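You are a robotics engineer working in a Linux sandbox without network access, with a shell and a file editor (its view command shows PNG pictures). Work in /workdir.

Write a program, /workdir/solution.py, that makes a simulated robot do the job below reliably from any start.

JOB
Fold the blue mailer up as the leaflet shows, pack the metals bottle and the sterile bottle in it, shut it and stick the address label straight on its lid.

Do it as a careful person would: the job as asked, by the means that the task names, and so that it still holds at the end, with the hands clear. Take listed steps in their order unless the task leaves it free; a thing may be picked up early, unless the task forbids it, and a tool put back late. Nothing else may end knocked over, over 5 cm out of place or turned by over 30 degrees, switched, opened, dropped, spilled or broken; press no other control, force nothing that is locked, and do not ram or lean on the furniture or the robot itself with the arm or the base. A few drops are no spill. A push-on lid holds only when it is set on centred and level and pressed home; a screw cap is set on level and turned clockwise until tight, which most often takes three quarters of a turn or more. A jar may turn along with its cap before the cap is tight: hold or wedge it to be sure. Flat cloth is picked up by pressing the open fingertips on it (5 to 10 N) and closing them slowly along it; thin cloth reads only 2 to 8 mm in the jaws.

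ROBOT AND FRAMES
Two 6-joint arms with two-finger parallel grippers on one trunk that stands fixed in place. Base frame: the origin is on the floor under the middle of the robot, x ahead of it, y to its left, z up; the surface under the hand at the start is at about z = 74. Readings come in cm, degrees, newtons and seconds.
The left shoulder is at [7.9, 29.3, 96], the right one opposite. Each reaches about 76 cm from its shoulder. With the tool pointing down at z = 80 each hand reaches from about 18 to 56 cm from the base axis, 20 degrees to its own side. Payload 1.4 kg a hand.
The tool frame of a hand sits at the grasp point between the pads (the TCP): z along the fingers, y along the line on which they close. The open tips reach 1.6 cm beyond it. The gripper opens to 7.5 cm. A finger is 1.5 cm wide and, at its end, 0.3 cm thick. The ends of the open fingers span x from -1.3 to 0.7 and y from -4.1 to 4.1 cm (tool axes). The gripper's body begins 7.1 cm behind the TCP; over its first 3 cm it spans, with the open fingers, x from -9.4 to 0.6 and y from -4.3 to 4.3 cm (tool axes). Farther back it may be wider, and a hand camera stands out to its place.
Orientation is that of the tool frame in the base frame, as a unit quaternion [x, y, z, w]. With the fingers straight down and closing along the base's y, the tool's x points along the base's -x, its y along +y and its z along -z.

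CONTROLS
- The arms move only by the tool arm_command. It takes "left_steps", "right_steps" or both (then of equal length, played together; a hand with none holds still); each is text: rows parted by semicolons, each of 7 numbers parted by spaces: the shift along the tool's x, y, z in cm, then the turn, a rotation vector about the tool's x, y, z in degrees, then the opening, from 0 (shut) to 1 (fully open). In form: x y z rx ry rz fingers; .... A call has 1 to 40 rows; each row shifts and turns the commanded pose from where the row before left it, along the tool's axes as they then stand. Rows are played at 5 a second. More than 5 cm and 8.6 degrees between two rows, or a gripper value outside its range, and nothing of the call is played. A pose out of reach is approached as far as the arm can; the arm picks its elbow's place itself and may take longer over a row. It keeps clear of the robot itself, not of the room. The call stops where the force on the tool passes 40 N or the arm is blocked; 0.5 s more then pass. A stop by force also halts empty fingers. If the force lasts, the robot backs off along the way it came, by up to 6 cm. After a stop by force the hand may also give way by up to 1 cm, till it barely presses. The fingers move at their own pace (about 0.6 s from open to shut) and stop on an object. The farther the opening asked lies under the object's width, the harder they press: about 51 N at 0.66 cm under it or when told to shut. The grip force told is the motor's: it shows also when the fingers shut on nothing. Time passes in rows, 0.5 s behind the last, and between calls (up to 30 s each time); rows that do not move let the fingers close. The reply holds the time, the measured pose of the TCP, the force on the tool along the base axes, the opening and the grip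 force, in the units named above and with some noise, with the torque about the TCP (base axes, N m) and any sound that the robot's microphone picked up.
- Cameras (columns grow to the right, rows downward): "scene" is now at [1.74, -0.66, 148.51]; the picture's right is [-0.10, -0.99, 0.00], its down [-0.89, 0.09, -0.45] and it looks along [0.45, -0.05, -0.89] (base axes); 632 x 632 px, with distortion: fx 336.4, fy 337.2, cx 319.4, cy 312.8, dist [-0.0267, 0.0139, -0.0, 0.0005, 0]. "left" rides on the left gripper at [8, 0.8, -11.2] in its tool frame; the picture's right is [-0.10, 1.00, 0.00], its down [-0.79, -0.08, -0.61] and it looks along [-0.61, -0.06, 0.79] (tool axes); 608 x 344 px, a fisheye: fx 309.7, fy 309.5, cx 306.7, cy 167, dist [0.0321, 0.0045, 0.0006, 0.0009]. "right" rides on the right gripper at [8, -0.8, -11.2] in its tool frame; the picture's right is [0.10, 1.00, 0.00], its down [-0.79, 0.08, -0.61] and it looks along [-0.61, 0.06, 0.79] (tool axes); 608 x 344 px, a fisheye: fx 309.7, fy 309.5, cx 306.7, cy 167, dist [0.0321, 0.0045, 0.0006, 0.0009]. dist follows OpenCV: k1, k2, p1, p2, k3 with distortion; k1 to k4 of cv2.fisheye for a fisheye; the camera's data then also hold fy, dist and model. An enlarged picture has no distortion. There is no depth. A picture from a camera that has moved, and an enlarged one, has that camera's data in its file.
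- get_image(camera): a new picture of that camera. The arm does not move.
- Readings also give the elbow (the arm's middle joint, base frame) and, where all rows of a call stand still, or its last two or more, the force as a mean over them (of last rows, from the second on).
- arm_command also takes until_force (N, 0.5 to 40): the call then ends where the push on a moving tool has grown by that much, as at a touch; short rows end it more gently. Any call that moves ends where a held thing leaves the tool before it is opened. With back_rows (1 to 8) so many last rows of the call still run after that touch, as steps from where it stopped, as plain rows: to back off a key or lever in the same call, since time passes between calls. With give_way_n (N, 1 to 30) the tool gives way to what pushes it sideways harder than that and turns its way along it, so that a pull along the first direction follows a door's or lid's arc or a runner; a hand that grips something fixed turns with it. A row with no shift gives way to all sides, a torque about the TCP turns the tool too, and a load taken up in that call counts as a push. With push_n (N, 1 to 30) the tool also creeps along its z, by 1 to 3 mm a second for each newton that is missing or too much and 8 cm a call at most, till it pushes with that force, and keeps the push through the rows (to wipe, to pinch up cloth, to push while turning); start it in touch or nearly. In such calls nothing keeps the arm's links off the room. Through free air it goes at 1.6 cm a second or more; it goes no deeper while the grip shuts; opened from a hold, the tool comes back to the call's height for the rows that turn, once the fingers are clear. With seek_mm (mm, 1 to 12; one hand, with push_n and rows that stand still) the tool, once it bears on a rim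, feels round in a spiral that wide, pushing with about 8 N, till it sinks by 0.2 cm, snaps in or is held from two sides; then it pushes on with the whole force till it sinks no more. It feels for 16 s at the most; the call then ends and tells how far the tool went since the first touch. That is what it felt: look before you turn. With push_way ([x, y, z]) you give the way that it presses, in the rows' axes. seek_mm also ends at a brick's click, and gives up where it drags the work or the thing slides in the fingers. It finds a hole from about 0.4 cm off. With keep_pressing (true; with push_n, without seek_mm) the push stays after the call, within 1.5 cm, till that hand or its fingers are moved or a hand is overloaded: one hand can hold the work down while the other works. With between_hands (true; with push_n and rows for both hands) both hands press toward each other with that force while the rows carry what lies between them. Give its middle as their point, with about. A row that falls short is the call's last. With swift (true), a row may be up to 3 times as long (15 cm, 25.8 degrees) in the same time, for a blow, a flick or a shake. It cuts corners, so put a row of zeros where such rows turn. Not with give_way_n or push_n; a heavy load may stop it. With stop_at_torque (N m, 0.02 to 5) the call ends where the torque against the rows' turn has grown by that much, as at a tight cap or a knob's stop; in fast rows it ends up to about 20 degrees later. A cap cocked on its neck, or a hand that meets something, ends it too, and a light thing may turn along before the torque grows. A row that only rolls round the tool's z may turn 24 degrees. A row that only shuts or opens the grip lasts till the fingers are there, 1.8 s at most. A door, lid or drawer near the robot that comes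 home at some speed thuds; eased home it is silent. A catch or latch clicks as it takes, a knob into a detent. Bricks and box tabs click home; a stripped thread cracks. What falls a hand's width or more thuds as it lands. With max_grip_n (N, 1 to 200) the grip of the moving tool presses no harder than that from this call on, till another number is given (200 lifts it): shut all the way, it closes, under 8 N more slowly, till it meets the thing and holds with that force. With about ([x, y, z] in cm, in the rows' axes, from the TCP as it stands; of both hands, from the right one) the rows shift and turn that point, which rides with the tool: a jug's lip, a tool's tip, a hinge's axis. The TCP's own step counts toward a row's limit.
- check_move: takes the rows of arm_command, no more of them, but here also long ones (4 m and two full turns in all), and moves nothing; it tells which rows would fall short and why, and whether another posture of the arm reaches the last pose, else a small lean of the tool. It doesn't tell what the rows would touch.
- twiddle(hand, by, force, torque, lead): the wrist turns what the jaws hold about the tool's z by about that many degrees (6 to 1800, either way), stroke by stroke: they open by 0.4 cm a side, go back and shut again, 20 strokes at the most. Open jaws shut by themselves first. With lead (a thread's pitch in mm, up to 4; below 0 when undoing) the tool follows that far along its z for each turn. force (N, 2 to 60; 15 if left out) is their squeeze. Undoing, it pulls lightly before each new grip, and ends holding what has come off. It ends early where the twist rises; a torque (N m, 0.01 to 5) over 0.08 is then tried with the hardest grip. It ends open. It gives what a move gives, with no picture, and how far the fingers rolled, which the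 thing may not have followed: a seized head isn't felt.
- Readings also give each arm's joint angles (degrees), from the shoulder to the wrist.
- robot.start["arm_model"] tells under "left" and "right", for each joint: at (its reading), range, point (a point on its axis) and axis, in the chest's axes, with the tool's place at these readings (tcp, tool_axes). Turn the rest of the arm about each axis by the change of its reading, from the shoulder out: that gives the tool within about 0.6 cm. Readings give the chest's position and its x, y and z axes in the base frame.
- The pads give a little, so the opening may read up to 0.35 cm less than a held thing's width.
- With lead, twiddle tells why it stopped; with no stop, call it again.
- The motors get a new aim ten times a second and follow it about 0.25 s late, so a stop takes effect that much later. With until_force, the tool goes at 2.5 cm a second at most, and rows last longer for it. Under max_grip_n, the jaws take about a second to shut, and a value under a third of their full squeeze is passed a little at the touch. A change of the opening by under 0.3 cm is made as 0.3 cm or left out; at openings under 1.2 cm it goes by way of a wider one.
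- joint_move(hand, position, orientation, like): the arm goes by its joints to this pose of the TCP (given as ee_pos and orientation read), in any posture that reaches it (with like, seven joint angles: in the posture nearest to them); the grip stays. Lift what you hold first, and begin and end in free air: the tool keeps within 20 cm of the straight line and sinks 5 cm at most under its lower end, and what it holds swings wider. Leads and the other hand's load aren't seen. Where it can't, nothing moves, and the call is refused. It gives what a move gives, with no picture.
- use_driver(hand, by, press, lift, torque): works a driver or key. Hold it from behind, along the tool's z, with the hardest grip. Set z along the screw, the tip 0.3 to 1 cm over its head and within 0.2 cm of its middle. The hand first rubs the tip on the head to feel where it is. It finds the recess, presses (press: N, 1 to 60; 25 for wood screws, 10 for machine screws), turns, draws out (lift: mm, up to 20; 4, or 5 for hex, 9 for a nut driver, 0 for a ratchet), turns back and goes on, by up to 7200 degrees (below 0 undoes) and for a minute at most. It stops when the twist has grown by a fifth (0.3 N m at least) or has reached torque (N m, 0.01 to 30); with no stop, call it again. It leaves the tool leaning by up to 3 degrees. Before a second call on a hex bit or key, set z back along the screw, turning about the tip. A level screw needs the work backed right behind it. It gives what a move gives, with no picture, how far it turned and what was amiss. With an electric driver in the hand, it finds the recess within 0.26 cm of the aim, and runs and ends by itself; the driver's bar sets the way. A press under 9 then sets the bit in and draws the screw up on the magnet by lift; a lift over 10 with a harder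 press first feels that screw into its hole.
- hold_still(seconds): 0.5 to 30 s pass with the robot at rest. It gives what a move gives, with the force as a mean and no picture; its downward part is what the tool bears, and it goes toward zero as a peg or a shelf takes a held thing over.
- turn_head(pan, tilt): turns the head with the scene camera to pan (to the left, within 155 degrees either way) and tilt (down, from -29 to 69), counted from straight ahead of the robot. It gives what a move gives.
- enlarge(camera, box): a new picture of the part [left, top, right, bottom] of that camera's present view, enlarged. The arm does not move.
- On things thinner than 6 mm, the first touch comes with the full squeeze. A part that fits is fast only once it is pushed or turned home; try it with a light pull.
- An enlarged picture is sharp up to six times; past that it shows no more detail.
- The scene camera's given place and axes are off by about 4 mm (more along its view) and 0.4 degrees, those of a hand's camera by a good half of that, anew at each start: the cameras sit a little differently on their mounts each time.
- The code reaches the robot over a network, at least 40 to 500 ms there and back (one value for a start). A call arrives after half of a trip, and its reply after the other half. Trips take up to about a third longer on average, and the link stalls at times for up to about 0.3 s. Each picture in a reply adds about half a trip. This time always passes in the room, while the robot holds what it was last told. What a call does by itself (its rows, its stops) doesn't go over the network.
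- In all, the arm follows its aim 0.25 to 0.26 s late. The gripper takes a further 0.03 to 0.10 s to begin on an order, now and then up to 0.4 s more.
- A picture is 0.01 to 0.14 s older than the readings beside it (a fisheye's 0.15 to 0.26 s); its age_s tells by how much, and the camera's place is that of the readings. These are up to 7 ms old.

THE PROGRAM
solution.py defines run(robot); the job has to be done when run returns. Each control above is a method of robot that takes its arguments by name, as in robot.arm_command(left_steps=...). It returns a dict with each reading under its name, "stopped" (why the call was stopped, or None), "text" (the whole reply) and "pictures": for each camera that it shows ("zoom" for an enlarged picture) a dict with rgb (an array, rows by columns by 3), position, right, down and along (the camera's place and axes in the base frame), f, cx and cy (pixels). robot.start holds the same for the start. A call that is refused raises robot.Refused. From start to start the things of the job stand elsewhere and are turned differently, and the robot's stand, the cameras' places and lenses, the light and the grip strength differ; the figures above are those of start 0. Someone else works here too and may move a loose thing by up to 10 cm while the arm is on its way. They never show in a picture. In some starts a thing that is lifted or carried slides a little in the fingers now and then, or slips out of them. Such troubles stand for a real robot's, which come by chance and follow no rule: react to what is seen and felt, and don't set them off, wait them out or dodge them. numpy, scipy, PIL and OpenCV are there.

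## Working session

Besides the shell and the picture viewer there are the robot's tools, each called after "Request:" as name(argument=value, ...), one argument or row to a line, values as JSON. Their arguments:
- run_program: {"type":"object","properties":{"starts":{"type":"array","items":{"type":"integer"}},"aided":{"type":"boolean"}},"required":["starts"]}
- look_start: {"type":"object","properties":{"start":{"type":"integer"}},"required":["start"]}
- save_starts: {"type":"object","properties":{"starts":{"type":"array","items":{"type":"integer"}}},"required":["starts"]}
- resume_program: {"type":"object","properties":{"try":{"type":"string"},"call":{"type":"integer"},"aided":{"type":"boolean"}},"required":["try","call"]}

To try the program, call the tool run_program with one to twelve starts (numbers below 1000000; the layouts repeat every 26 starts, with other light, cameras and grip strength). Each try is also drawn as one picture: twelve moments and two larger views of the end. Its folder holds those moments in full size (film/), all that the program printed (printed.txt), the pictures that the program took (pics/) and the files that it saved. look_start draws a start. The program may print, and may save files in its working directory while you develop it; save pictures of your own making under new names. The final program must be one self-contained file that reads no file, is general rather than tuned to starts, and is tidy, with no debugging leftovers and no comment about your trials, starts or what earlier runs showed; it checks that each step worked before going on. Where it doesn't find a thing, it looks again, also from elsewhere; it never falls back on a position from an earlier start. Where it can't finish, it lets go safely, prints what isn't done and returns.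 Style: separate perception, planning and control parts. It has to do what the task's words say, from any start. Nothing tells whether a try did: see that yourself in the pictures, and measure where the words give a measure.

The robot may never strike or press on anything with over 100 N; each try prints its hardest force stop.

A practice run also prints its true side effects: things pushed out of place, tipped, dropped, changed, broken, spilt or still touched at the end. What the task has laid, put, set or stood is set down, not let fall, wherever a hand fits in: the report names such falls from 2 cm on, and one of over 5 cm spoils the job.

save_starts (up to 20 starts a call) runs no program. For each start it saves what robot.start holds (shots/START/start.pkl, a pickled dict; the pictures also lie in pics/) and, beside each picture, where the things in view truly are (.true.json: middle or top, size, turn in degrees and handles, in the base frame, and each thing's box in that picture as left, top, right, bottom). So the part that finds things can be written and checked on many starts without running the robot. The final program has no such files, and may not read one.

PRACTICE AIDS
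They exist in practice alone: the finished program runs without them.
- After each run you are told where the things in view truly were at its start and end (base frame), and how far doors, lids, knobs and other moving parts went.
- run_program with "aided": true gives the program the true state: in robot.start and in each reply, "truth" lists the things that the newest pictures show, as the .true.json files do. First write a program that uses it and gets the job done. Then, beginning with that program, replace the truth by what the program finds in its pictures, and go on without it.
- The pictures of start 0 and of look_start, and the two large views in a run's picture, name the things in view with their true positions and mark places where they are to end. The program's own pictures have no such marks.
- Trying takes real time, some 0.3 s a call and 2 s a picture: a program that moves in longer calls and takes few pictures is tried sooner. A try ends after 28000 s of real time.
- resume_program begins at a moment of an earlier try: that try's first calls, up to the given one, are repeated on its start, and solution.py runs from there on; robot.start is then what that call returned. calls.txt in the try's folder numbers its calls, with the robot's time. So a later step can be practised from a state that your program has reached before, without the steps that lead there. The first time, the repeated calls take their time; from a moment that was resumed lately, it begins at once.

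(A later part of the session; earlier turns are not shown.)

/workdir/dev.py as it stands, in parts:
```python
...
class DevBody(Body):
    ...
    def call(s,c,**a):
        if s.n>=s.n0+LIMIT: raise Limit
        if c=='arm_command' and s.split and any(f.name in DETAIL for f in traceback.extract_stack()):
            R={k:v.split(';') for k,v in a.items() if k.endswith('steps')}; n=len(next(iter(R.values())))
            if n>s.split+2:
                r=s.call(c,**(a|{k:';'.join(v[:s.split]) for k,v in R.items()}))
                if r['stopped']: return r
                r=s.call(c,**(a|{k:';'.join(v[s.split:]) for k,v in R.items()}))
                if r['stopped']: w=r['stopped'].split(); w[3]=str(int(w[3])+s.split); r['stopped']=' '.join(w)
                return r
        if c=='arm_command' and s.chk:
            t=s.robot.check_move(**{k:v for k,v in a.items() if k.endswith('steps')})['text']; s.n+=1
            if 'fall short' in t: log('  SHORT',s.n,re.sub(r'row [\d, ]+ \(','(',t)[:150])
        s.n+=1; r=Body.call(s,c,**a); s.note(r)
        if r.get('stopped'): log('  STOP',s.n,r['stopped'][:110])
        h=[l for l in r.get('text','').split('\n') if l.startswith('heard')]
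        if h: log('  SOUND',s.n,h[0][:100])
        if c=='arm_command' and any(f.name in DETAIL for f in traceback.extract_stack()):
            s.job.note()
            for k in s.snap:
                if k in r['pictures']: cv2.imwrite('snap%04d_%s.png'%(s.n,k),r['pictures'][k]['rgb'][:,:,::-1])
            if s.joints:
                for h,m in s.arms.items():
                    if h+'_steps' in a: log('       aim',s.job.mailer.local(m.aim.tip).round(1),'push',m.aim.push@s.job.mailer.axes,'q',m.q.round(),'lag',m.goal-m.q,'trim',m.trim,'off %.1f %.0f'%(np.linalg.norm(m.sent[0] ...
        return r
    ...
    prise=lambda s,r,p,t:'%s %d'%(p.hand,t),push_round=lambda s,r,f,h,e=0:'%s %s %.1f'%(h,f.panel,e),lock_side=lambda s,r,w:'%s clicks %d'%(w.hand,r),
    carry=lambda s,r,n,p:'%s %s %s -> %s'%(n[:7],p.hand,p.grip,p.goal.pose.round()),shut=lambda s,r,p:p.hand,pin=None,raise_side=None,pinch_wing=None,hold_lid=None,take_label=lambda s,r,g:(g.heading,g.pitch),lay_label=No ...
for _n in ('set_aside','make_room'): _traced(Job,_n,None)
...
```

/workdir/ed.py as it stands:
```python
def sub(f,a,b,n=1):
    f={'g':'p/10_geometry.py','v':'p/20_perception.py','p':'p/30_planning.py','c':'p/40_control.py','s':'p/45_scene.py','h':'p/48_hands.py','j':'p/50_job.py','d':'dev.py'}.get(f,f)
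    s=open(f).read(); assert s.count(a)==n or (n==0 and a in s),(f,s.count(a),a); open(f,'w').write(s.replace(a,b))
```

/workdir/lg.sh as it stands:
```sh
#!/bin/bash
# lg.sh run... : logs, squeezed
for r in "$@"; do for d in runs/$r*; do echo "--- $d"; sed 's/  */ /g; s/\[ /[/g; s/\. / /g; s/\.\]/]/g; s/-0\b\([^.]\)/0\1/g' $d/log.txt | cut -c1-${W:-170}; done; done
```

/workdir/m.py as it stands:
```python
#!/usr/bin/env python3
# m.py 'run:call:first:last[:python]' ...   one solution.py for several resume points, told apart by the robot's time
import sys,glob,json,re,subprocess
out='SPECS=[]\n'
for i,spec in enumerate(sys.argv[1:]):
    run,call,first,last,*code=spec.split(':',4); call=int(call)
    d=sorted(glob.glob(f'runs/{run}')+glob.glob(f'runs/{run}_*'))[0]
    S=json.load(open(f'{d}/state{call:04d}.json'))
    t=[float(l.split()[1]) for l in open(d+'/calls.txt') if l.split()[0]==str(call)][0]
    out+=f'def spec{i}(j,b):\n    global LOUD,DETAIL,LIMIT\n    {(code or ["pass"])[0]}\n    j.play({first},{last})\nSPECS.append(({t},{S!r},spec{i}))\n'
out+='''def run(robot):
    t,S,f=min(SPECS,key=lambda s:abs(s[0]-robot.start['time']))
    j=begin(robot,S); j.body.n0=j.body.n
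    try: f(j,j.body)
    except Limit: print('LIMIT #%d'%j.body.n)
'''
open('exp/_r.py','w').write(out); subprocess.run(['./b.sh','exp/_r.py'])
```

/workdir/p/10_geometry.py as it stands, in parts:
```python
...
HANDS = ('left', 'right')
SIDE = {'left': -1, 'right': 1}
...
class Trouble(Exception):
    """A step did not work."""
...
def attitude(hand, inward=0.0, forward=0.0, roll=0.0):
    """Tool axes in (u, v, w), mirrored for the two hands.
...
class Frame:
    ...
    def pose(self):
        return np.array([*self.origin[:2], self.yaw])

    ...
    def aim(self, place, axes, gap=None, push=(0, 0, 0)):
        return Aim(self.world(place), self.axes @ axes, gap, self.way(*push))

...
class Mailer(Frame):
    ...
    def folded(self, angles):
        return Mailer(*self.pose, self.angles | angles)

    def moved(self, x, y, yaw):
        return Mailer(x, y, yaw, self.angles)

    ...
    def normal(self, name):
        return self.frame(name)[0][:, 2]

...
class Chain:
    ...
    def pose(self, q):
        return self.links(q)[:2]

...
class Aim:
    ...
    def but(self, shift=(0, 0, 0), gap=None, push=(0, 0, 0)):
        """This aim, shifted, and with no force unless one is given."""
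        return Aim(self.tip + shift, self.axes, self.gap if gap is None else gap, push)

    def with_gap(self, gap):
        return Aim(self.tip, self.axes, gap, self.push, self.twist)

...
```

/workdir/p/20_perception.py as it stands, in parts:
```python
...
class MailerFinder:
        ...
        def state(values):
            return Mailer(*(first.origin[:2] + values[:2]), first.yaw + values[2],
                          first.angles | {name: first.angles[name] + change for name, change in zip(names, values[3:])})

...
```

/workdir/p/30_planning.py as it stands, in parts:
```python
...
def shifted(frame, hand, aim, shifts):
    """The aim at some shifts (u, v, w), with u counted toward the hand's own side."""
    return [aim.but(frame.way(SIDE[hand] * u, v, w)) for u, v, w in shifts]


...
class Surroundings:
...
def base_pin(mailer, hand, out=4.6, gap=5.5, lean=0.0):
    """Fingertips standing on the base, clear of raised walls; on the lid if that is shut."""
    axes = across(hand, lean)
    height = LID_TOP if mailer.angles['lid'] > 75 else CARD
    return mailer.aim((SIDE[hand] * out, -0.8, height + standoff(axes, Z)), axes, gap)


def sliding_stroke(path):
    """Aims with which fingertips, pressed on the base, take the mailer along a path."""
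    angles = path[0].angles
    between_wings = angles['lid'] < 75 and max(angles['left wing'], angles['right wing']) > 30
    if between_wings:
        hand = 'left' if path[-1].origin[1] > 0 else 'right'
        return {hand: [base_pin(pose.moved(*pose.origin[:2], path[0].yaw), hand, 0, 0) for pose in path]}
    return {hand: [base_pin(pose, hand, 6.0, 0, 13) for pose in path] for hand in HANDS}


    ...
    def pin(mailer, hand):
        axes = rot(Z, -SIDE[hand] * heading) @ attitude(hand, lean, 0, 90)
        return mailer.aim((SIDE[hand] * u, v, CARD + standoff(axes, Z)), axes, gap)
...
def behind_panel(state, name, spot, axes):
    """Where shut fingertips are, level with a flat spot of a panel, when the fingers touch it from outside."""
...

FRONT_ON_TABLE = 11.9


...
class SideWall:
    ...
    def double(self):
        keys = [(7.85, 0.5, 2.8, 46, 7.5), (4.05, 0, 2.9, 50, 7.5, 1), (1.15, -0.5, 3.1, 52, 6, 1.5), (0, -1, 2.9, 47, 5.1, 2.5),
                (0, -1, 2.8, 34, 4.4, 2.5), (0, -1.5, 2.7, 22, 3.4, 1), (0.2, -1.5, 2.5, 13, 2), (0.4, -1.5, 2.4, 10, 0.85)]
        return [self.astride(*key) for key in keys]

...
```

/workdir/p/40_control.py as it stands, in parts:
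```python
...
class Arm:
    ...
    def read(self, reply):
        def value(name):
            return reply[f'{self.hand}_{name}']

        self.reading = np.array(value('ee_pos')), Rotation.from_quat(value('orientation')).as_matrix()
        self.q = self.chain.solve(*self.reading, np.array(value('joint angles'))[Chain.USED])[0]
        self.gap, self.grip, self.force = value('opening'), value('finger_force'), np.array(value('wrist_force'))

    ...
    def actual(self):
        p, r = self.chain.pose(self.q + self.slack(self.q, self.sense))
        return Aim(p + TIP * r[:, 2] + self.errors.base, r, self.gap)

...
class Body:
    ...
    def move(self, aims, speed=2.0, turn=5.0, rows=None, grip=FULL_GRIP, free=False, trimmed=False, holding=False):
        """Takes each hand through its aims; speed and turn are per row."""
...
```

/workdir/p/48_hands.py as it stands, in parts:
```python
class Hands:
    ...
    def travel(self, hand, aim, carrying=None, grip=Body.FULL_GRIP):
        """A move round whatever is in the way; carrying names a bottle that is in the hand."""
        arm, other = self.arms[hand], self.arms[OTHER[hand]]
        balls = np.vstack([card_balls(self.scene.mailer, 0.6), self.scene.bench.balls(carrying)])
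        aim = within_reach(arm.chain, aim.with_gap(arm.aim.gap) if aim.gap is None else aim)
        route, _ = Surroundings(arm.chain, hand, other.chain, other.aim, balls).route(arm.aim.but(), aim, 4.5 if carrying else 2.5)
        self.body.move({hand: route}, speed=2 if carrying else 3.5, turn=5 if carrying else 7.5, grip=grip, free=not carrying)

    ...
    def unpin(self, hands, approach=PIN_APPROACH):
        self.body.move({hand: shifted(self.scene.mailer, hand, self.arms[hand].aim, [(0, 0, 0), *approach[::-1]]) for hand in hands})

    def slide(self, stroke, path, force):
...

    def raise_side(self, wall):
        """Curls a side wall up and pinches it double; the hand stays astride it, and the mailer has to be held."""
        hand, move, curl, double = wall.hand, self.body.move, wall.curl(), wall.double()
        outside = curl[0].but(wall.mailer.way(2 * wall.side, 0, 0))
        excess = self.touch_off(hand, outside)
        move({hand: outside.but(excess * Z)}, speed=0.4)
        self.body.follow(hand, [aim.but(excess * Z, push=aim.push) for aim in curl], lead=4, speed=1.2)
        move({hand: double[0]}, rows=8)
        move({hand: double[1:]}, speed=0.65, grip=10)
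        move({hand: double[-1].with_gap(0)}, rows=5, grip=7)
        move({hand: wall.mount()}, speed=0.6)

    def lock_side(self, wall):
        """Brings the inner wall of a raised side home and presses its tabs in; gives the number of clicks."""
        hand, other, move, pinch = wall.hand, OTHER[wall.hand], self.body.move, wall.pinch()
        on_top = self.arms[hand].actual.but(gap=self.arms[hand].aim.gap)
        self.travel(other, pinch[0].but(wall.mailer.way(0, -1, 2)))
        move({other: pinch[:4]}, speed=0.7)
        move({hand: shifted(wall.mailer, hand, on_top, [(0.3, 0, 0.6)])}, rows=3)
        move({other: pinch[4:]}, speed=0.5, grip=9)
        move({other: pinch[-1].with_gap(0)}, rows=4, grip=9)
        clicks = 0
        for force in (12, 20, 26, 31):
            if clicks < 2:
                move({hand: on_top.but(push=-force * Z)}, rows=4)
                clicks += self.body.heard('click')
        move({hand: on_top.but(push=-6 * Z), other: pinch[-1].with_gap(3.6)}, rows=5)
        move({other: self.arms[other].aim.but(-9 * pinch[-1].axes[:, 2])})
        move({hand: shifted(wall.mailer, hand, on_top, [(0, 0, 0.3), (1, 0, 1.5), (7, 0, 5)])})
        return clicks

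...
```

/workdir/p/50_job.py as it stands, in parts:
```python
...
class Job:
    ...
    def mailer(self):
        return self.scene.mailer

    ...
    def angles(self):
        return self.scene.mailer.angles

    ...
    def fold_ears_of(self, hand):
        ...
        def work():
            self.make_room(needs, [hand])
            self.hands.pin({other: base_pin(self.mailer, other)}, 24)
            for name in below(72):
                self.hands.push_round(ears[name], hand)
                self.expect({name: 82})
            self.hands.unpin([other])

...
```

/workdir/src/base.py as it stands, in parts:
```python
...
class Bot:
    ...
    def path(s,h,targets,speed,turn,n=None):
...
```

```bash
cd /workdir && python3 - <<'EOF'
exec(open('ed.py').read())
sub('d','''                if k in r['pictures']: cv2.imwrite('snap%04d_%s.png'%(s.n,k),r['pictures'][k]['rgb'][:,:,::-1])
''','''                cv2.imwrite('snap%04d_%s.png'%(s.n,k),s.robot.get_image(camera=k)['pictures'][k]['rgb'][:,:,::-1])
            s.n+=len(s.snap)
''')
sub('p','''    angles = path[0].angles
    between_wings = angles['lid'] < 75 and max(angles['left wing'], angles['right wing']) > 30
    if between_wings:
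        hand = 'left' if path[-1].origin[1] > 0 else 'right'
        return {hand: [base_pin(pose.moved(*pose.origin[:2], path[0].yaw), hand, 0, 0) for pose in path]}
    return {hand: [base_pin(pose, hand, 6.0, 0, 13) for pose in path] for hand in HANDS}
''','''    angles = path[0].angles
    narrow = angles['lid'] < 75 and any(angles[f'{hand} wing'] > 30 or 30 < angles[f'{hand} outer'] < 80 for hand in HANDS)
    if narrow or abs(path[-1].yaw - path[0].yaw) < 1:
        hand = 'left' if path[0].origin[1] + path[-1].origin[1] > 0 else 'right'
        return {hand: [base_pin(pose.moved(*pose.origin[:2], path[0].yaw), hand, 0, 2) for pose in path]}
    return {hand: [base_pin(pose, hand, 6.0, 0, 13) for pose in path] for hand in HANDS}
''')
sub('p','(SIDE[hand] * out, -0.8, height','(SIDE[hand] * out, -0.5, height')
sub('h','''        self.body.move({hand: shifted(self.scene.mailer, hand, self.arms[hand].aim, [(0, 0, 0), *approach[::-1]]) for hand in hands})
''','''        here = {hand: self.arms[hand].actual.but(gap=self.arms[hand].aim.gap) for hand in hands}
        self.body.move({hand: shifted(self.scene.mailer, hand, here[hand], [(0, 0, 0), *approach[::-1]]) for hand in hands})
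''')
sub('p','''FRONT_ON_TABLE = 11.9
''','''def uprighting(mailer, hand, name):
    """Aims on which shut fingers lead to the front or the back wall, push it upright against its ears, and lead away."""
    side = SIDE[hand]
    spot, axes, approach = {'front': ((side * 4.5, -9.0), attitude(hand, 25, 15, 90), [(0, -1, 8), (0, -1, 0)]),
                            'back': ((side * 6.5, 9.2), attitude(hand, 55, -10, 0), [(9, 1, 7), (9, 1, 0), (0, 1, 0)])}[name]
    states = [(mailer.folded({name: angle}), force) for angle, force in ((68, 0), (78, 4), (91, 7), (91, 7), (89, 0), (72, 0))]
    aims = [mailer.aim(behind_panel(state, name, np.array(spot), axes), axes, 0, force * state.normal(name)) for state, force in states]
    return shifted(mailer, hand, aims[0], approach), aims + shifted(mailer, hand, aims[-1], approach[::-1])


FRONT_ON_TABLE = 11.9
''')
sub('h','''    def raise_side(self, wall):
''','''    def set_upright(self, hand):
        """Pushes the front and back walls, which give way as their ears are turned in, upright; the mailer has to be held."""
        for name in ('back', 'front'):
            before, pushing = uprighting(self.scene.mailer, hand, name)
            self.travel(hand, before[0])
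            self.body.move({hand: before[1:]}, free=True)
            self.body.move({hand: pushing[:4]}, rows=3)
            self.body.move({hand: pushing[4:]}, speed=1.3)
            self.scene.mailer = self.scene.mailer.folded({name: 90})

    def raise_side(self, wall):
''')
sub('h','''        move({hand: double[-1].with_gap(0)}, rows=5, grip=7)
''','''        move({hand: double[-1].with_gap(0)}, rows=5, grip=7)
        if self.arms[hand].gap > 1.8:
            move({hand: [aim.but() for aim in double[-3:0:-1]]}, speed=1)
            raise Trouble('the side wall does not fold double')
''')
sub('h','''        clicks = 0
        for force in (12, 20, 26, 31):
            if clicks < 2:
''','''        clicks, home = 0, self.arms[other].gap < 1.4
        for force in (12, 20, 26, 31):
            if home and clicks < 2:
''')
sub('j','''            self.hands.pin({other: base_pin(self.mailer, other)}, 24)
            self.hands.raise_side(wall)
''','''            self.hands.pin({other: base_pin(self.mailer, other)}, 24)
            if self.angles[f'{other} outer'] < 78:
                self.hands.set_upright(hand)
            self.hands.raise_side(wall)
''')
sub('d','pin=None,','pin=None,set_upright=None,')
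EOF
./m.py "086_start4:423:5:5:DETAIL=('set_upright','raise_side','lock_side'); j.on=('left outer','left top','left inner','front','back'); LIMIT=48; j.prise=lambda *a:0" "086_start9:39:1:1:DETAIL=('slide',); b.joints=True; b.split=9; LIMIT=15"
```

```text
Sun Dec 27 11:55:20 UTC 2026
```

Request:
resume_program(
  try="086_start4",
  call=423,
  aided=true,
)

```text
start 4: the program ran to its end; ended at 1015 s after 52 calls; force stops 3, the hardest at 59 N; side effects: kit mailer left roll is still touched; bay post is still touched; picture: runs/095_start4/film.png
truly, at the start (base frame, cm): blue mailer middle [49.1, -1.5, 74.1], turned -63.0 degrees; metals bottle middle [40.4, 31.6, 75.7], turned -50.0 degrees; blue mailer inside top [49.5, -1.3, 74.2], turned -63.0 degrees; sterile bottle middle [60.6, 31.9, 75.7], turned -68.0 degrees; address label middle [36.5, -35.7, 81.5], turned -75.0 degrees; blue mailer left front ear middle [37.0, 5.4, 74.1], turned to -0.0 degrees (shut 90.0, open 0.0); blue mailer left inner wall middle [41.1, 14.1, 74.1], turned to 0.0 degrees (shut 90.0, open 0.0); blue mailer left wall top middle [42.3, 11.7, 74.1], turned to -0.0 degrees (shut 90.0, open 0.0); blue mailer left outer wall middle [43.6, 9.3, 74.1], turned to 0.0 degrees (shut 90.0, open 0.0); blue mailer left back ear middle [50.6, 12.4, 74.1], turned to 0.0 degrees (shut 90.0, open 0.0); blue mailer front wall middle [42.2, -5.0, 74.1], turned to 0.0 degrees (shut 90.0, open 0.0); blue mailer right front ear middle [47.6, -15.3, 74.1], turned to -0.0 degrees (shut 90.0, open 0.0); blue mailer back wall middle [56.1, 2.1, 74.1], turned to 0.0 degrees (shut 90.0, open 0.0); blue mailer left lid wing middle [58.2, 15.1, 74.1], turned to 0.0 degrees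 (shut 90.0, open 0.0); label feeder middle [40.6, -34.6, 77.7], turned -75.0 degrees; blue mailer right outer wall middle [54.6, -12.2, 74.1], turned to -0.0 degrees (shut 90.0, open 0.0)
truly, at the end (base frame, cm): blue mailer middle [37.8, -4.3, 74.1], turned -85.0 degrees; metals bottle middle [34.0, 52.5, 75.7], turned -60.0 degrees; blue mailer inside top [38.2, -4.2, 74.2], turned -85.0 degrees; sterile bottle middle [45.3, 51.9, 75.7], turned -89.0 degrees; address label middle [36.5, -35.7, 81.5], turned -75.0 degrees; blue mailer left wall top middle [36.8, 7.2, 79.0], turned to 9.1 degrees (shut 90.0, open 0.0); blue mailer left back ear middle [41.1, 5.4, 77.2], turned to 89.7 degrees (shut 90.0, open 0.0); blue mailer left outer wall middle [36.9, 6.2, 76.4], turned to 67.4 degrees (shut 90.0, open 0.0); blue mailer left inner wall middle [36.9, 6.1, 81.3], turned to 42.6 degrees (shut 90.0, open 0.0); blue mailer left lid wing middle [45.9, 7.0, 83.8], turned to 15.3 degrees (shut 90.0, open 0.0); blue mailer left front ear middle [33.5, 4.7, 76.8], turned to 91.7 degrees (shut 90.0, open 0.0); blue mailer back wall middle [44.1, -3.7, 76.4], turned to 66.4 degrees (shut 90.0, open 0.0); blue mailer lid middle [47.1, -3.5, 83.4], turned to -0.1 degrees (shut 90.0, open 0.0); blue mailer front wall middle [32.0, -4.8, 76.5], turned to 79.1 degrees (shut 90.0, open 0.0); blue mailer tuck flap middle [50.1, -3.3, 90.2], turned to -0.9 degrees (shut 90.0, open 0.0); blue mailer right back ear middle [42.8, -13.8, 77.1], turned to 75.9 degrees (shut 90.0, open 0.0)
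truly, parts that move: blue mailer left front ear turns from 90 (shut) to 0 (open) degrees: -0 at the start, -0 to 158.8 on the way, 91.7 at the end; blue mailer left inner wall turns from 90 (shut) to 0 (open) degrees: 0 at the start, 0 to 74.7 on the way, 42.6 at the end; blue mailer left wall top turns from 90 (shut) to 0 (open) degrees: -0 at the start, -0 to 23.4 on the way, 9.1 at the end; blue mailer left outer wall turns from 90 (shut) to 0 (open) degrees: 0 at the start, 0 to 118.8 on the way, 67.4 at the end; blue mailer left back ear turns from 90 (shut) to 0 (open) degrees: 0 at the start, 0 to 158.2 on the way, 89.7 at the end; blue mailer front wall turns from 90 (shut) to 0 (open) degrees: 0 at the start, 0 to 91.5 on the way, 79.1 at the end; blue mailer right front ear turns from 90 (shut) to 0 (open) degrees: -0 at the start, -0 to 82.4 on the way, 82.3 at the end; blue mailer back wall turns from 90 (shut) to 0 (open) degrees: 0 at the start, 0 to 92.1 on the way, 66.4 at the end
GAVE UP 5 rolling the side walls #474 stopped in row 4 (left hand): the force on the tool passed its limit at 47 N (the readings are from after the stop); the commanded pose is now the measured one
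LIMIT #475
```

Request:
resume_program(
  try="086_start9",
  call=39,
  aided=true,
)

```text
start 9: the program ran to its end; ended at 124 s after 19 calls; force stops 0; side effects: none; picture: runs/096_start9/film.png
truly, at the start (base frame, cm): blue mailer middle [49.9, -2.5, 74.1], turned 109.0 degrees; metals bottle middle [53.2, 35.5, 75.7], turned 3.0 degrees; blue mailer inside top [49.5, -2.7, 74.2], turned 109.0 degrees; sterile bottle middle [48.8, 25.1, 75.7], turned -111.0 degrees; address label middle [48.9, -29.6, 81.5], turned -120.0 degrees; blue mailer tuck flap middle [28.2, -9.8, 74.1], turned to -0.0 degrees (shut 90.0, open 0.0); blue mailer lid middle [35.2, -7.5, 74.1], turned to -0.0 degrees (shut 90.0, open 0.0); blue mailer left lid wing middle [38.4, -17.6, 74.1], turned to 0.0 degrees (shut 90.0, open 0.0); blue mailer back wall middle [42.5, -5.0, 74.1], turned to -0.0 degrees (shut 90.0, open 0.0); blue mailer right lid wing middle [31.6, 2.5, 74.1], turned to 0.0 degrees (shut 90.0, open 0.0); blue mailer left back ear middle [46.3, -16.0, 74.1], turned to 0.0 degrees (shut 90.0, open 0.0); blue mailer right back ear middle [38.9, 6.1, 74.1], turned to 0.0 degrees (shut 90.0, open 0.0); blue mailer left outer wall middle [53.7, -14.0, 74.1], turned to -0.0 degrees (shut 90.0, open 0.0); blue mailer left wall top middle [54.6, -16.6, 74.1], turned to 0.0 degrees (shut 90.0, open 0.0); blue mailer right outer wall middle [46.0, 8.9, 74.1], turned to 0.0 degrees (shut 90.0, open 0.0); blue mailer left inner wall middle [55.4, -19.2, 74.1], turned to 0.0 degrees (shut 90.0, open 0.0)
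truly, at the end (base frame, cm): blue mailer middle [48.9, 11.8, 74.1], turned -144.0 degrees; metals bottle middle [53.2, 35.5, 75.7], turned 3.0 degrees; blue mailer inside top [49.1, 11.5, 74.2], turned -144.0 degrees; sterile bottle middle [44.1, 51.6, 75.7], turned -90.0 degrees; address label middle [48.9, -29.6, 81.5], turned -120.0 degrees; blue mailer back wall middle [53.5, 5.6, 74.1], turned to -0.0 degrees (shut 90.0, open 0.0); blue mailer right back ear middle [44.0, -1.2, 74.1], turned to 0.5 degrees (shut 90.0, open 0.0); blue mailer lid middle [58.0, -0.6, 74.1], turned to 0.0 degrees (shut 90.0, open 0.0); blue mailer right lid wing middle [49.6, -7.1, 74.1], turned to 0.4 degrees (shut 90.0, open 0.0); blue mailer front wall middle [44.3, 18.1, 74.1], turned to -0.1 degrees (shut 90.0, open 0.0); blue mailer right front ear middle [35.0, 11.1, 74.1], turned to 0.1 degrees (shut 90.0, open 0.0); blue mailer right outer wall middle [39.1, 4.7, 74.1], turned to 0.0 degrees (shut 90.0, open 0.0); blue mailer right wall top middle [36.9, 3.1, 74.1], turned to 0.0 degrees (shut 90.0, open 0.0); blue mailer tuck flap middle [62.4, -6.6, 74.1], turned to 0.4 degrees (shut 90.0, open 0.0); blue mailer right inner wall middle [34.7, 1.5, 74.1], turned to -0.0 degrees (shut 90.0, open 0.0); blue mailer left back ear middle [62.7, 12.6, 74.1], turned to 0.3 degrees (shut 90.0, open 0.0)
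truly, parts that move: blue mailer tuck flap turns from 90 (shut) to 0 (open) degrees: -0 at the start, -0 to 0.4 on the way, 0.4 at the end; blue mailer lid turns from 90 (shut) to 0 (open) degrees: -0 at the start, -0 to 0.1 on the way, 0 at the end; blue mailer left lid wing turns from 90 (shut) to 0 (open) degrees: 0 at the start, 0 to 0.2 on the way, 0.2 at the end; blue mailer back wall turns from 90 (shut) to 0 (open) degrees: -0 at the start, -0.1 to -0 on the way, -0 at the end; blue mailer right lid wing turns from 90 (shut) to 0 (open) degrees: 0 at the start, 0 to 0.4 on the way, 0.4 at the end; blue mailer left back ear turns from 90 (shut) to 0 (open) degrees: 0 at the start, 0 to 0.3 on the way, 0.3 at the end; blue mailer right back ear turns from 90 (shut) to 0 (open) degrees: 0 at the start, 0 to 0.5 on the way, 0.5 at the end; blue mailer left outer wall turns from 90 (shut) to 0 (open) degrees: -0 at the start, -0.1 to -0 on the way, 0 at the end
LIMIT #58
```

```bash
cd /workdir && ./lg.sh 095 096
```

```text
--- runs/095_start4
== 5 rolling the side walls
 434 L[-15.5 8.6 10.2]0.0 F[1 -6 1] R[3.8 0 1.2]5.5 F[0 0 23] | [0.1 0 ] 0 back=77 front=92 LBE=74 LFE=80? LI=16? RBE=76 RFE=82
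 435 L[-6.6 8.5 3.1]0.0 F[0 5 -3] R[3.8 0 1.2]5.5 F[0 0 23] | [0.1 0 ] 0 back=77 front=92 LBE=74 LFE=80? LI=16? RBE=76 RFE=82
 436 L[-6.3 5.6 4.1]0.0 F[-2 10 -2] R[3.7 -0.3 1.2]5.5 F[1 -1 24] | [0.1 -0.5] 2 back=92 front=92 LBE=74 LFE=80 LI=16? RBE=76 RFE=82
 437 L[-15.6 8.2 10.3]0.0 F[0 0 -3] R[3.7 -0.3 1.2]5.5 F[0 -1 23] | [0.1 -0.5] 2 back=88 front=92 LBE=74 LFE=80? LI=16? RBE=76 RFE=82
 LACK left 0.0 [31 6 85] 3.6 0.1
 438 L[-5.3 -8.6 11.9]0.0 F[-4 -1 0] R[3.7 -0.3 1.2]5.5 F[0 0 23] | [0.1 -0.5] 2 back=88 front=91 LBE=74? LFE=80 LI=16? RBE=76 RFE=82
 439 L[-5.2 -8.5 11.9]0.0 F[-2 -1 -1] R[3.7 -0.3 1.2]5.5 F[1 1 23] | [0.1 -0.5] 2 back=88 front=91 LBE=74? LFE=80 LI=16? RBE=76 RFE=82
 RESET 439 left [1.2 15.3 7.1 -21.7 1.1 0.7]
 441 L[-5.3 -8.1 5.8]0.0 F[0 -1 2] R[3.7 -0.3 1.2]5.5 F[0 0 23] | [0.1 -0.5] 2 back=88 front=91 LBE=74 LFE=80 LI=16? RBE=76 RFE=82
 442 L[-6.1 -14.1 11.7]0.0 F[0 0 -4] R[3.7 -0.3 1.2]5.5 F[0 0 24] | [0.1 -0.5] 2 back=88 front=91 LBE=74 LFE=80 LI=16? RBE=76 RFE=82
 443 L[-23.6 -5.4 6.6]0.0 F[0 0 2] R[3.7 -0.3 1.2]5.5 F[0 0 24] | [0.1 -0.5] 2 back=88 front=91 LBE=74? LFE=80? LI=16 RBE=76 RFE=82
 RESET 443 left [4.4 7 -4 -17.4 -2.9 9.8]
 445 L[-21.7 0.6 1.8]0.0 F[0 -2 3] R[3.7 -0.3 1.2]5.5 F[0 0 24] | [0.1 -0.5] 2 back=88 front=91 LBE=74? LFE=80? LI=16 RBE=76 RFE=82
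 446 L[-21.9 0.6 0.2]0.0 F[-1 -2 8] R[3.7 -0.3 1.2]5.5 F[0 1 23] | [0.1 -0.5] 2 back=88 front=91 LBE=74? LFE=80? LI=16 RBE=76 RFE=82
 447 L[-21.7 0.4 1.3]0.0 F[0 2 -3] R[3.7 -0.3 1.2]5.5 F[1 0 24] | [0.1 -0.5] 2 back=88 front=91 LBE=74? LFE=80? LI=16 RBE=76 RFE=82
 448 L[-22 0.5 0.6]0.0 F[1 -1 2] R[3.7 -0.3 1.2]5.5 F[0 0 23] | [0.1 -0.5] 2 back=88 front=91 LBE=74? LFE=80? LI=16 RBE=76 RFE=82
 449 L[-19.1 0.5 2.5]0.0 F[-1 3 -4] R[3.7 -0.3 1.2]5.5 F[1 0 23] | [0.1 -0.5] 2 back=88 front=91 LBE=74 LFE=80 LI=22 LO=6 LT=4 RBE=76 RFE=82
 450 L[-17.3 0.5 5.3]0.0 F[-2 2 -3] R[3.7 -0.3 1.2]5.5 F[-1 1 23] | [0.1 -0.5] 2 back=87 front=89 LBE=74 LFE=81 LI=31 LO=20 LT=8 RBE=76 RFE=82
 451 L[-14.7 0.4 7.4]0.0 F[-1 1 -3] R[3.7 -0.3 1.2]5.5 F[-1 1 23] | [0.1 -0.5] 2 back=82 front=87 LBE=77 LFE=83 LI=35 LO=38 LT=11 RBE=76 RFE=82
 452 L[-12.6 0.2 8 ]0.0 F[-1 0 -2] R[3.7 -0.3 1.2]5.5 F[0 1 24] | [0.1 -0.5] 2 back=79 front=86 LBE=81 LFE=85 LI=33 LO=57 LT=9 RBE=76 RFE=82
 453 L[-15.1 0.7 5.6]7.5 F[1 -2 2] R[3.7 -0.3 1.2]5.5 F[0 0 23] | [0.1 -0.5] 2 back=79 front=86 LBE=82 LFE=86 LI=28 LO=60 LT=7 RBE=76 RFE=82
 454 L[-7.3 0.3 4.7]1.1 F[1 -1 6] R[3.7 -0.3 1.2]5.5 F[0 -1 25] | [0.1 -0.5] 2 back=67 front=67 LBE=151 LFE=155 LI=68 LO=119 LT=14 RBE=76 RFE=82
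 455 L[-10.4 -1.4 2.5]0.0 F[0 0 2] R[3.7 -0.3 1.2]5.5 F[-1 0 23] | [0.1 -0.5] 2 back=64 front=79 LBE=89 LFE=89 LI=33 LO=89 LT=5 RBE=76 RFE=82
 456 L[-8.7 1.3 3.8]3.6 F[2 0 8] R[3.7 -0.3 1.2]5.5 F[0 0 22] | [0.1 -0.5] 2 back=64 front=72 LBE=128 LFE=139 LI=36 LO=109 LT=7 RBE=76 RFE=82
 458 L[-8.7 1.3 3.8]3.6 F[2 0 10] R[-8.6 -3.2 10.3]4.9 F[1 -1 -1] | [0.1 -0.5] 2 back=64 front=72 LBE=129 LFE=140 LI=36 LO=109 LT=7 RBE=76 RFE=82?
 459 L[-8.8 1.3 3.8]3.6 F[1 1 10] R[-8.1 -2.3 5.3]3.6 F[7 -7 12] | [0.1 -0.5] 2 back=64 front=72 LBE=127 LFE=138 LI=70 LO=108 LT=19 RBE=76? RFE=82
 460 L[-9.3 1.2 3.9]3.5 F[0 3 -6] R[-8.9 -1.5 5.4]3.6 F[5 -3 8] | [-0.7 0.2] 0 back=64 front=72 LBE=127 LFE=138 LI=70 LO=108 LT=19 RBE=76 RFE=82
 461 L[-9.3 1.4 4.3]3.6 F[-1 1 -3] R[-8.6 -1.5 5.2]2.0 F[8 -6 14] | [-0.9 0 ] -2 back=64 front=72 LBE=127 LFE=138 LI=71 LO=108 LT=18 RBE=76 RFE=82
 462 L[-9.4 1.4 4.4]3.6 F[-2 2 -2] R[-8.5 -1.4 5.2]1.3 F[6 -4 15] | [-1 0.1] -3 back=65 front=72 LBE=128 LFE=138 LI=75 LO=108 LT=16 RBE=76 RFE=82
 463 L[-9.5 2.3 4 ]3.7 F[-6 0 15] R[-8.5 -1.4 5.1]1.3 F[7 -4 14] | [-1 0.1] -3 back=65 front=72 LBE=128 LFE=139 LI=72 LO=108 LT=19 RBE=76 RFE=82
 464 L[-9.4 2.2 4.1]3.8 F[-4 -1 22] R[-8.5 -1.4 5.1]1.3 F[6 -3 14] | [-1 0.1] -3 back=66 front=72 LBE=130 LFE=139 LI=69 LO=108 LT=21 RBE=76 RFE=82
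 465 L[-9.4 2.3 4 ]3.8 F[-4 1 26] R[-8.5 -1.4 5.1]1.3 F[7 -4 14] | [-1 0.1] -3 back=66 front=72 LBE=131 LFE=139 LI=66 LO=109 LT=23 RBE=76 RFE=82
 466 L[-9.9 2.5 2.5]3.2 F[0 -9 39] R[-8.2 -1.3 5 ]0.7 F[5 -2 14] | [-1 0] -4 back=69 front=70 LBE=148 LFE=154 LI=72 LO=116 LT=16 RBE=76 RFE=82
 467 L[-10.1 2.7 2.2]3.5 F[-3 -9 8] R[-9.4 -1.3 5 ]3.6 F[4 -1 13] | [-1.2 0 ] -4 back=70 front=69 LBE=158 LFE=159 LI=63 LO=118 LT=22 RBE=76? RFE=82
 468 L[-10.1 2.8 2.2]3.5 F[-5 -7 7] R[-8.4 -6.2 10.1]3.6 F[-4 3 0] | [2.3 -2 ] 6 back=65 front=79 LBE=90 LFE=92 LI=43 LO=72 LT=9 RBE=76? RFE=82
 STOP 469 stopped in row 6 (left hand): the force on the tool passed its limit at 59 N (the readings are from after the 
 469 L[-10.3 2.7 1.8]3.5 F[5 -3 2] R[-8.3 -6.2 10.1]3.6 F[0 0 0] | [2.6 -1.9] 6 back=65 front=79 LBE=90 LFE=92 LI=43 LO=71 LT=9 RBE=76? RFE=82
 !lock_side#457-469: stopped in row 6 (left hand): the force on the tool passed its limit at 59 N (th
 STOP 471 stopped in row 5 (left hand): the force on the tool passed its limit at 46 N (the readings are from after the 
 STOP 474 stopped in row 4 (left hand): the force on the tool passed its limit at 47 N (the readings are from after the 
GAVE UP stopped in row 4 (left hand): the force on the tool passed its limit at 47 N (the readings are from after the stop); the commanded pose is now the measured one
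--- runs/096_start9
== 1 laying the blank square
 44 L[-10 -19 15.5]2.9 F[4 -1 -2] | [0.5 0.1] 0
 aim [-18 -5 10.5] push [0 0 0] q [8 23 92 52 80 -29] lag [7.9 26.8 -31 -4.3 -7.1 -15.3] trim [0 0 0 0 0 0] off 16.9 30 9
 45 L[-18.5 -4.7 11.8]0.0 F[2 -2 -1] | [0.5 0.1] 0
 aim [-18 -5 10.5] push [0 0 0] q [16 49 60 49 73 -44] lag [-0.1 0.8 1.4 -0.5 -0.2 0.1] trim [0 0 0 0 0 0] off 1.1 2 6
 46 L[-18.4 -4.7 11.9]0.0 F[1 -1 -2] R[12.1 15.9 14.9]2.5 F[4 0 -1] | [0.5 0.1] 0
 aim [3 7 10.5] push [0 0 0] q [24 7 115 43 86 -17] lag [9.4 17.3 -10 -15.8 -6.1 -10.3] trim [0 0 0 0 0 0] off 14.2 27 9
 47 L[-18.4 -4.6 11.9]0.0 F[1 -1 -1] R[2.7 6.9 11.1]0.0 F[0 0 -1] | [0.5 0.1] 0
 aim [3 7 10.5] push [0 0 0] q [34 24 104 27 79 -27] lag [-0.1 0.5 0.8 -0.4 0.3 0.1] trim [0 0 0 0 0 0] off 1.8 3 5
 49 L[-17.9 -2.3 1.4]0.0 F[0 -1 2] R[2.8 9.8 1.5]0.0 F[0 -1 1] | [0.5 0.1] 0
 aim [-18 -2 1.5] push [0 0 0] q [19 60 62 36 74 -41] lag [0.1 0.1 -0.3 -0.2 -0.1 0 ] trim [0 0 0 0 0 0] off 1.7 1 10
 aim [3 10 1.5] push [0 0 0] q [29 35 113 9 78 -31] lag [-0.4 -0.3 0.5 -0.1 -0.4 0 ] trim [0 0 0 0 0 0] off 1.2 1 10
 50 L[-18.1 -2 0.9]0.0 F[-2 1 12] R[2.4 9.7 1.4]0.0 F[-1 0 14] | [0.5 0.1] 0
 aim [-18 -2 0.5] push [0 0 -9] q [19 62 63 35 74 -41] lag [0 0.4 0.1 -0.3 -0.2 -0.2] trim [0 0 0 0 0 0] off 7.3 11 5
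 aim [3 10 0.5] push [0 0 -9] q [29 35 113 8 78 -31] lag [-0.1 0.9 0.6 -0.4 0 0 ] trim [0 0 0 0 0 0] off 6.6 11 5
 51 L[-18.1 -2.1 0.9]0.0 F[-5 4 9] R[2.5 9.7 1.5]0.0 F[-1 0 5] | [0.5 0.1] 0
 aim [-18.1 -2 0.9] push [0 0 -9] q [18 61 63 35 74 -41] lag [0.3 0.2 -0.2 0 0 0 ] trim [0 0 0 0 0 0] off 4.9 8 4
 aim [2.4 9.7 1.4] push [0 0 -9] q [30 35 113 8 78 -31] lag [-0.2 0.1 0.1 -0.4 -0.2 0.1] trim [0 0 0 0 0 0] off 3.4 7 4
 52 L[-18.1 -2.1 0.9]0.0 F[4 -4 9] R[2.4 9.7 1.5]0.0 F[0 -2 10] | [0.5 0.1] 0
 aim [-18.1 -2.1 0.9] push [0 0 -9] q [19 62 63 35 74 -41] lag [-0.1 0.1 -0.3 0.2 -0.1 0.1] trim [0 0 0 0 0 0] off 6.1 9 2
 aim [2.5 9.7 1.5] push [0 0 -9] q [29 35 113 8 78 -31] lag [0.1 0 0 0 0 0.1] trim [0 0 0 0 0 0] off 5.7 10 2
 53 L[-16.9 -8.7 0.7]0.0 F[-4 8 6] R[-1.7 9.4 1.5]0.0 F[6 1 7] | [-1.3 -0.7] 12
 aim [-2.8 -19.1 0.9] push [4.5 -0.3 -9 ] q [13 49 88 22 71 -48] lag [-2 -26.5 48.5 -18.1 -0.5 -1.3] trim [0 0 0 0 0 0] off 24.0 16 9
 aim [-11.7 3.4 1.5] push [-3.2 -3.2 -9 ] q [29 42 100 14 77 -32] lag [4.6 24.7 -49.1 23.6 2 5 ] trim [0 0 0 0 0 0] off 11.8 5 9
 54 L[-13.2 -14.6 0.8]0.0 F[-7 6 6] R[-5.6 8 1.4]0.0 F[6 2 8] | [-4.6 -2 ] 15
 aim [-2.8 -19.1 0.9] push [4.5 -0.3 -9 ] q [9 39 109 14 70 -52] lag [2.1 -15.7 27.7 -9.3 0.9 3 ] trim [0 0 0 0 0 0] off 17.7 16 9
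 aim [-11.7 3.4 1.5] push [-3.2 -3.2 -9 ] q [30 50 86 21 79 -30] lag [3.4 17.3 -34.8 17.1 0.8 3.3] trim [0 0 0 0 0 0] off 8.3 5 9
 55 L[-7.1 -17.9 0.8]0.0 F[-8 4 2] R[-9.5 5.5 1.3]0.0 F[8 5 8] | [-8.2 -4.1] 16
 aim [-2.8 -19.1 0.9] push [4.5 -0.3 -9 ] q [9 29 127 7 70 -51] lag [2.3 -6 9.8 -2.8 1.4 2.1] trim [0 0 0 0 0 0] off 10.7 14 9
 aim [-11.7 3.4 1.5] push [-3.2 -3.2 -9 ] q [32 59 67 29 79 -29] lag [1.4 8 -16.5 8.6 0.1 1.7] trim [0 0 0 0 0 0] off 5.2 5 9
 56 L[-3.9 -18.8 0.8]0.0 F[-8 1 3] R[-11.8 3 1.2]0.0 F[8 4 8] | [-10.3 -6.4] 16
 aim [-2.8 -19.1 0.9] push [4.5 -0.3 -9 ] q [11 24 136 2 72 -49] lag [0 -0.8 0.7 2.1 -0.8 -0.3] trim [0 0 0 0 0 0] off 7.3 14 8
 aim [-11.7 3.4 1.5] push [-3.2 -3.2 -9 ] q [34 67 51 37 80 -27] lag [-0.5 -0.2 -0.4 1.1 -0.6 0 ] trim [0 0 0 0 0 0] off 4.5 5 8
 57 L[-17.8 -3 9.4]0.0 F[-2 0 -3] R[2.6 7.7 9.6]0.0 F[-2 5 0] | [-6.4 7.4] -66
 aim [-17.9 -3.9 10.8] push [0 0 0] q [13 4 134 20 72 -47] lag [0.6 -2.9 -1.1 4.8 0.3 0.6] trim [0 0 0 0 0 0] off 2.3 1 9
 aim [2.6 7.1 11.2] push [0 0 0] q [35 54 55 45 81 -26] lag [0.1 -2.6 1.3 1.1 -0.1 0 ] trim [0 0 0 0 0 0] off 3.0 1 9
 58 L[-18 -4 10.6]0.0 F[0 1 -3] R[2.8 6.9 10.9]0.0 F[-3 7 0] | [-6.4 7.4] -66
 aim [-17.9 -3.9 10.8] push [0 0 0] q [13 2 133 25 73 -46] lag [0 -0.1 -0.3 0 -0.1 -0.1] trim [0 0 0 0 0 0] off 1.1 1 4
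 aim [2.6 7.1 11.2] push [0 0 0] q [35 52 56 47 81 -26] lag [0 -0.3 0.2 -0.5 -0.1 -0.2] trim [0 0 0 0 0 0] off 1.6 1 4
 slide#43-58 12/12 -> [43 4 -78]
```

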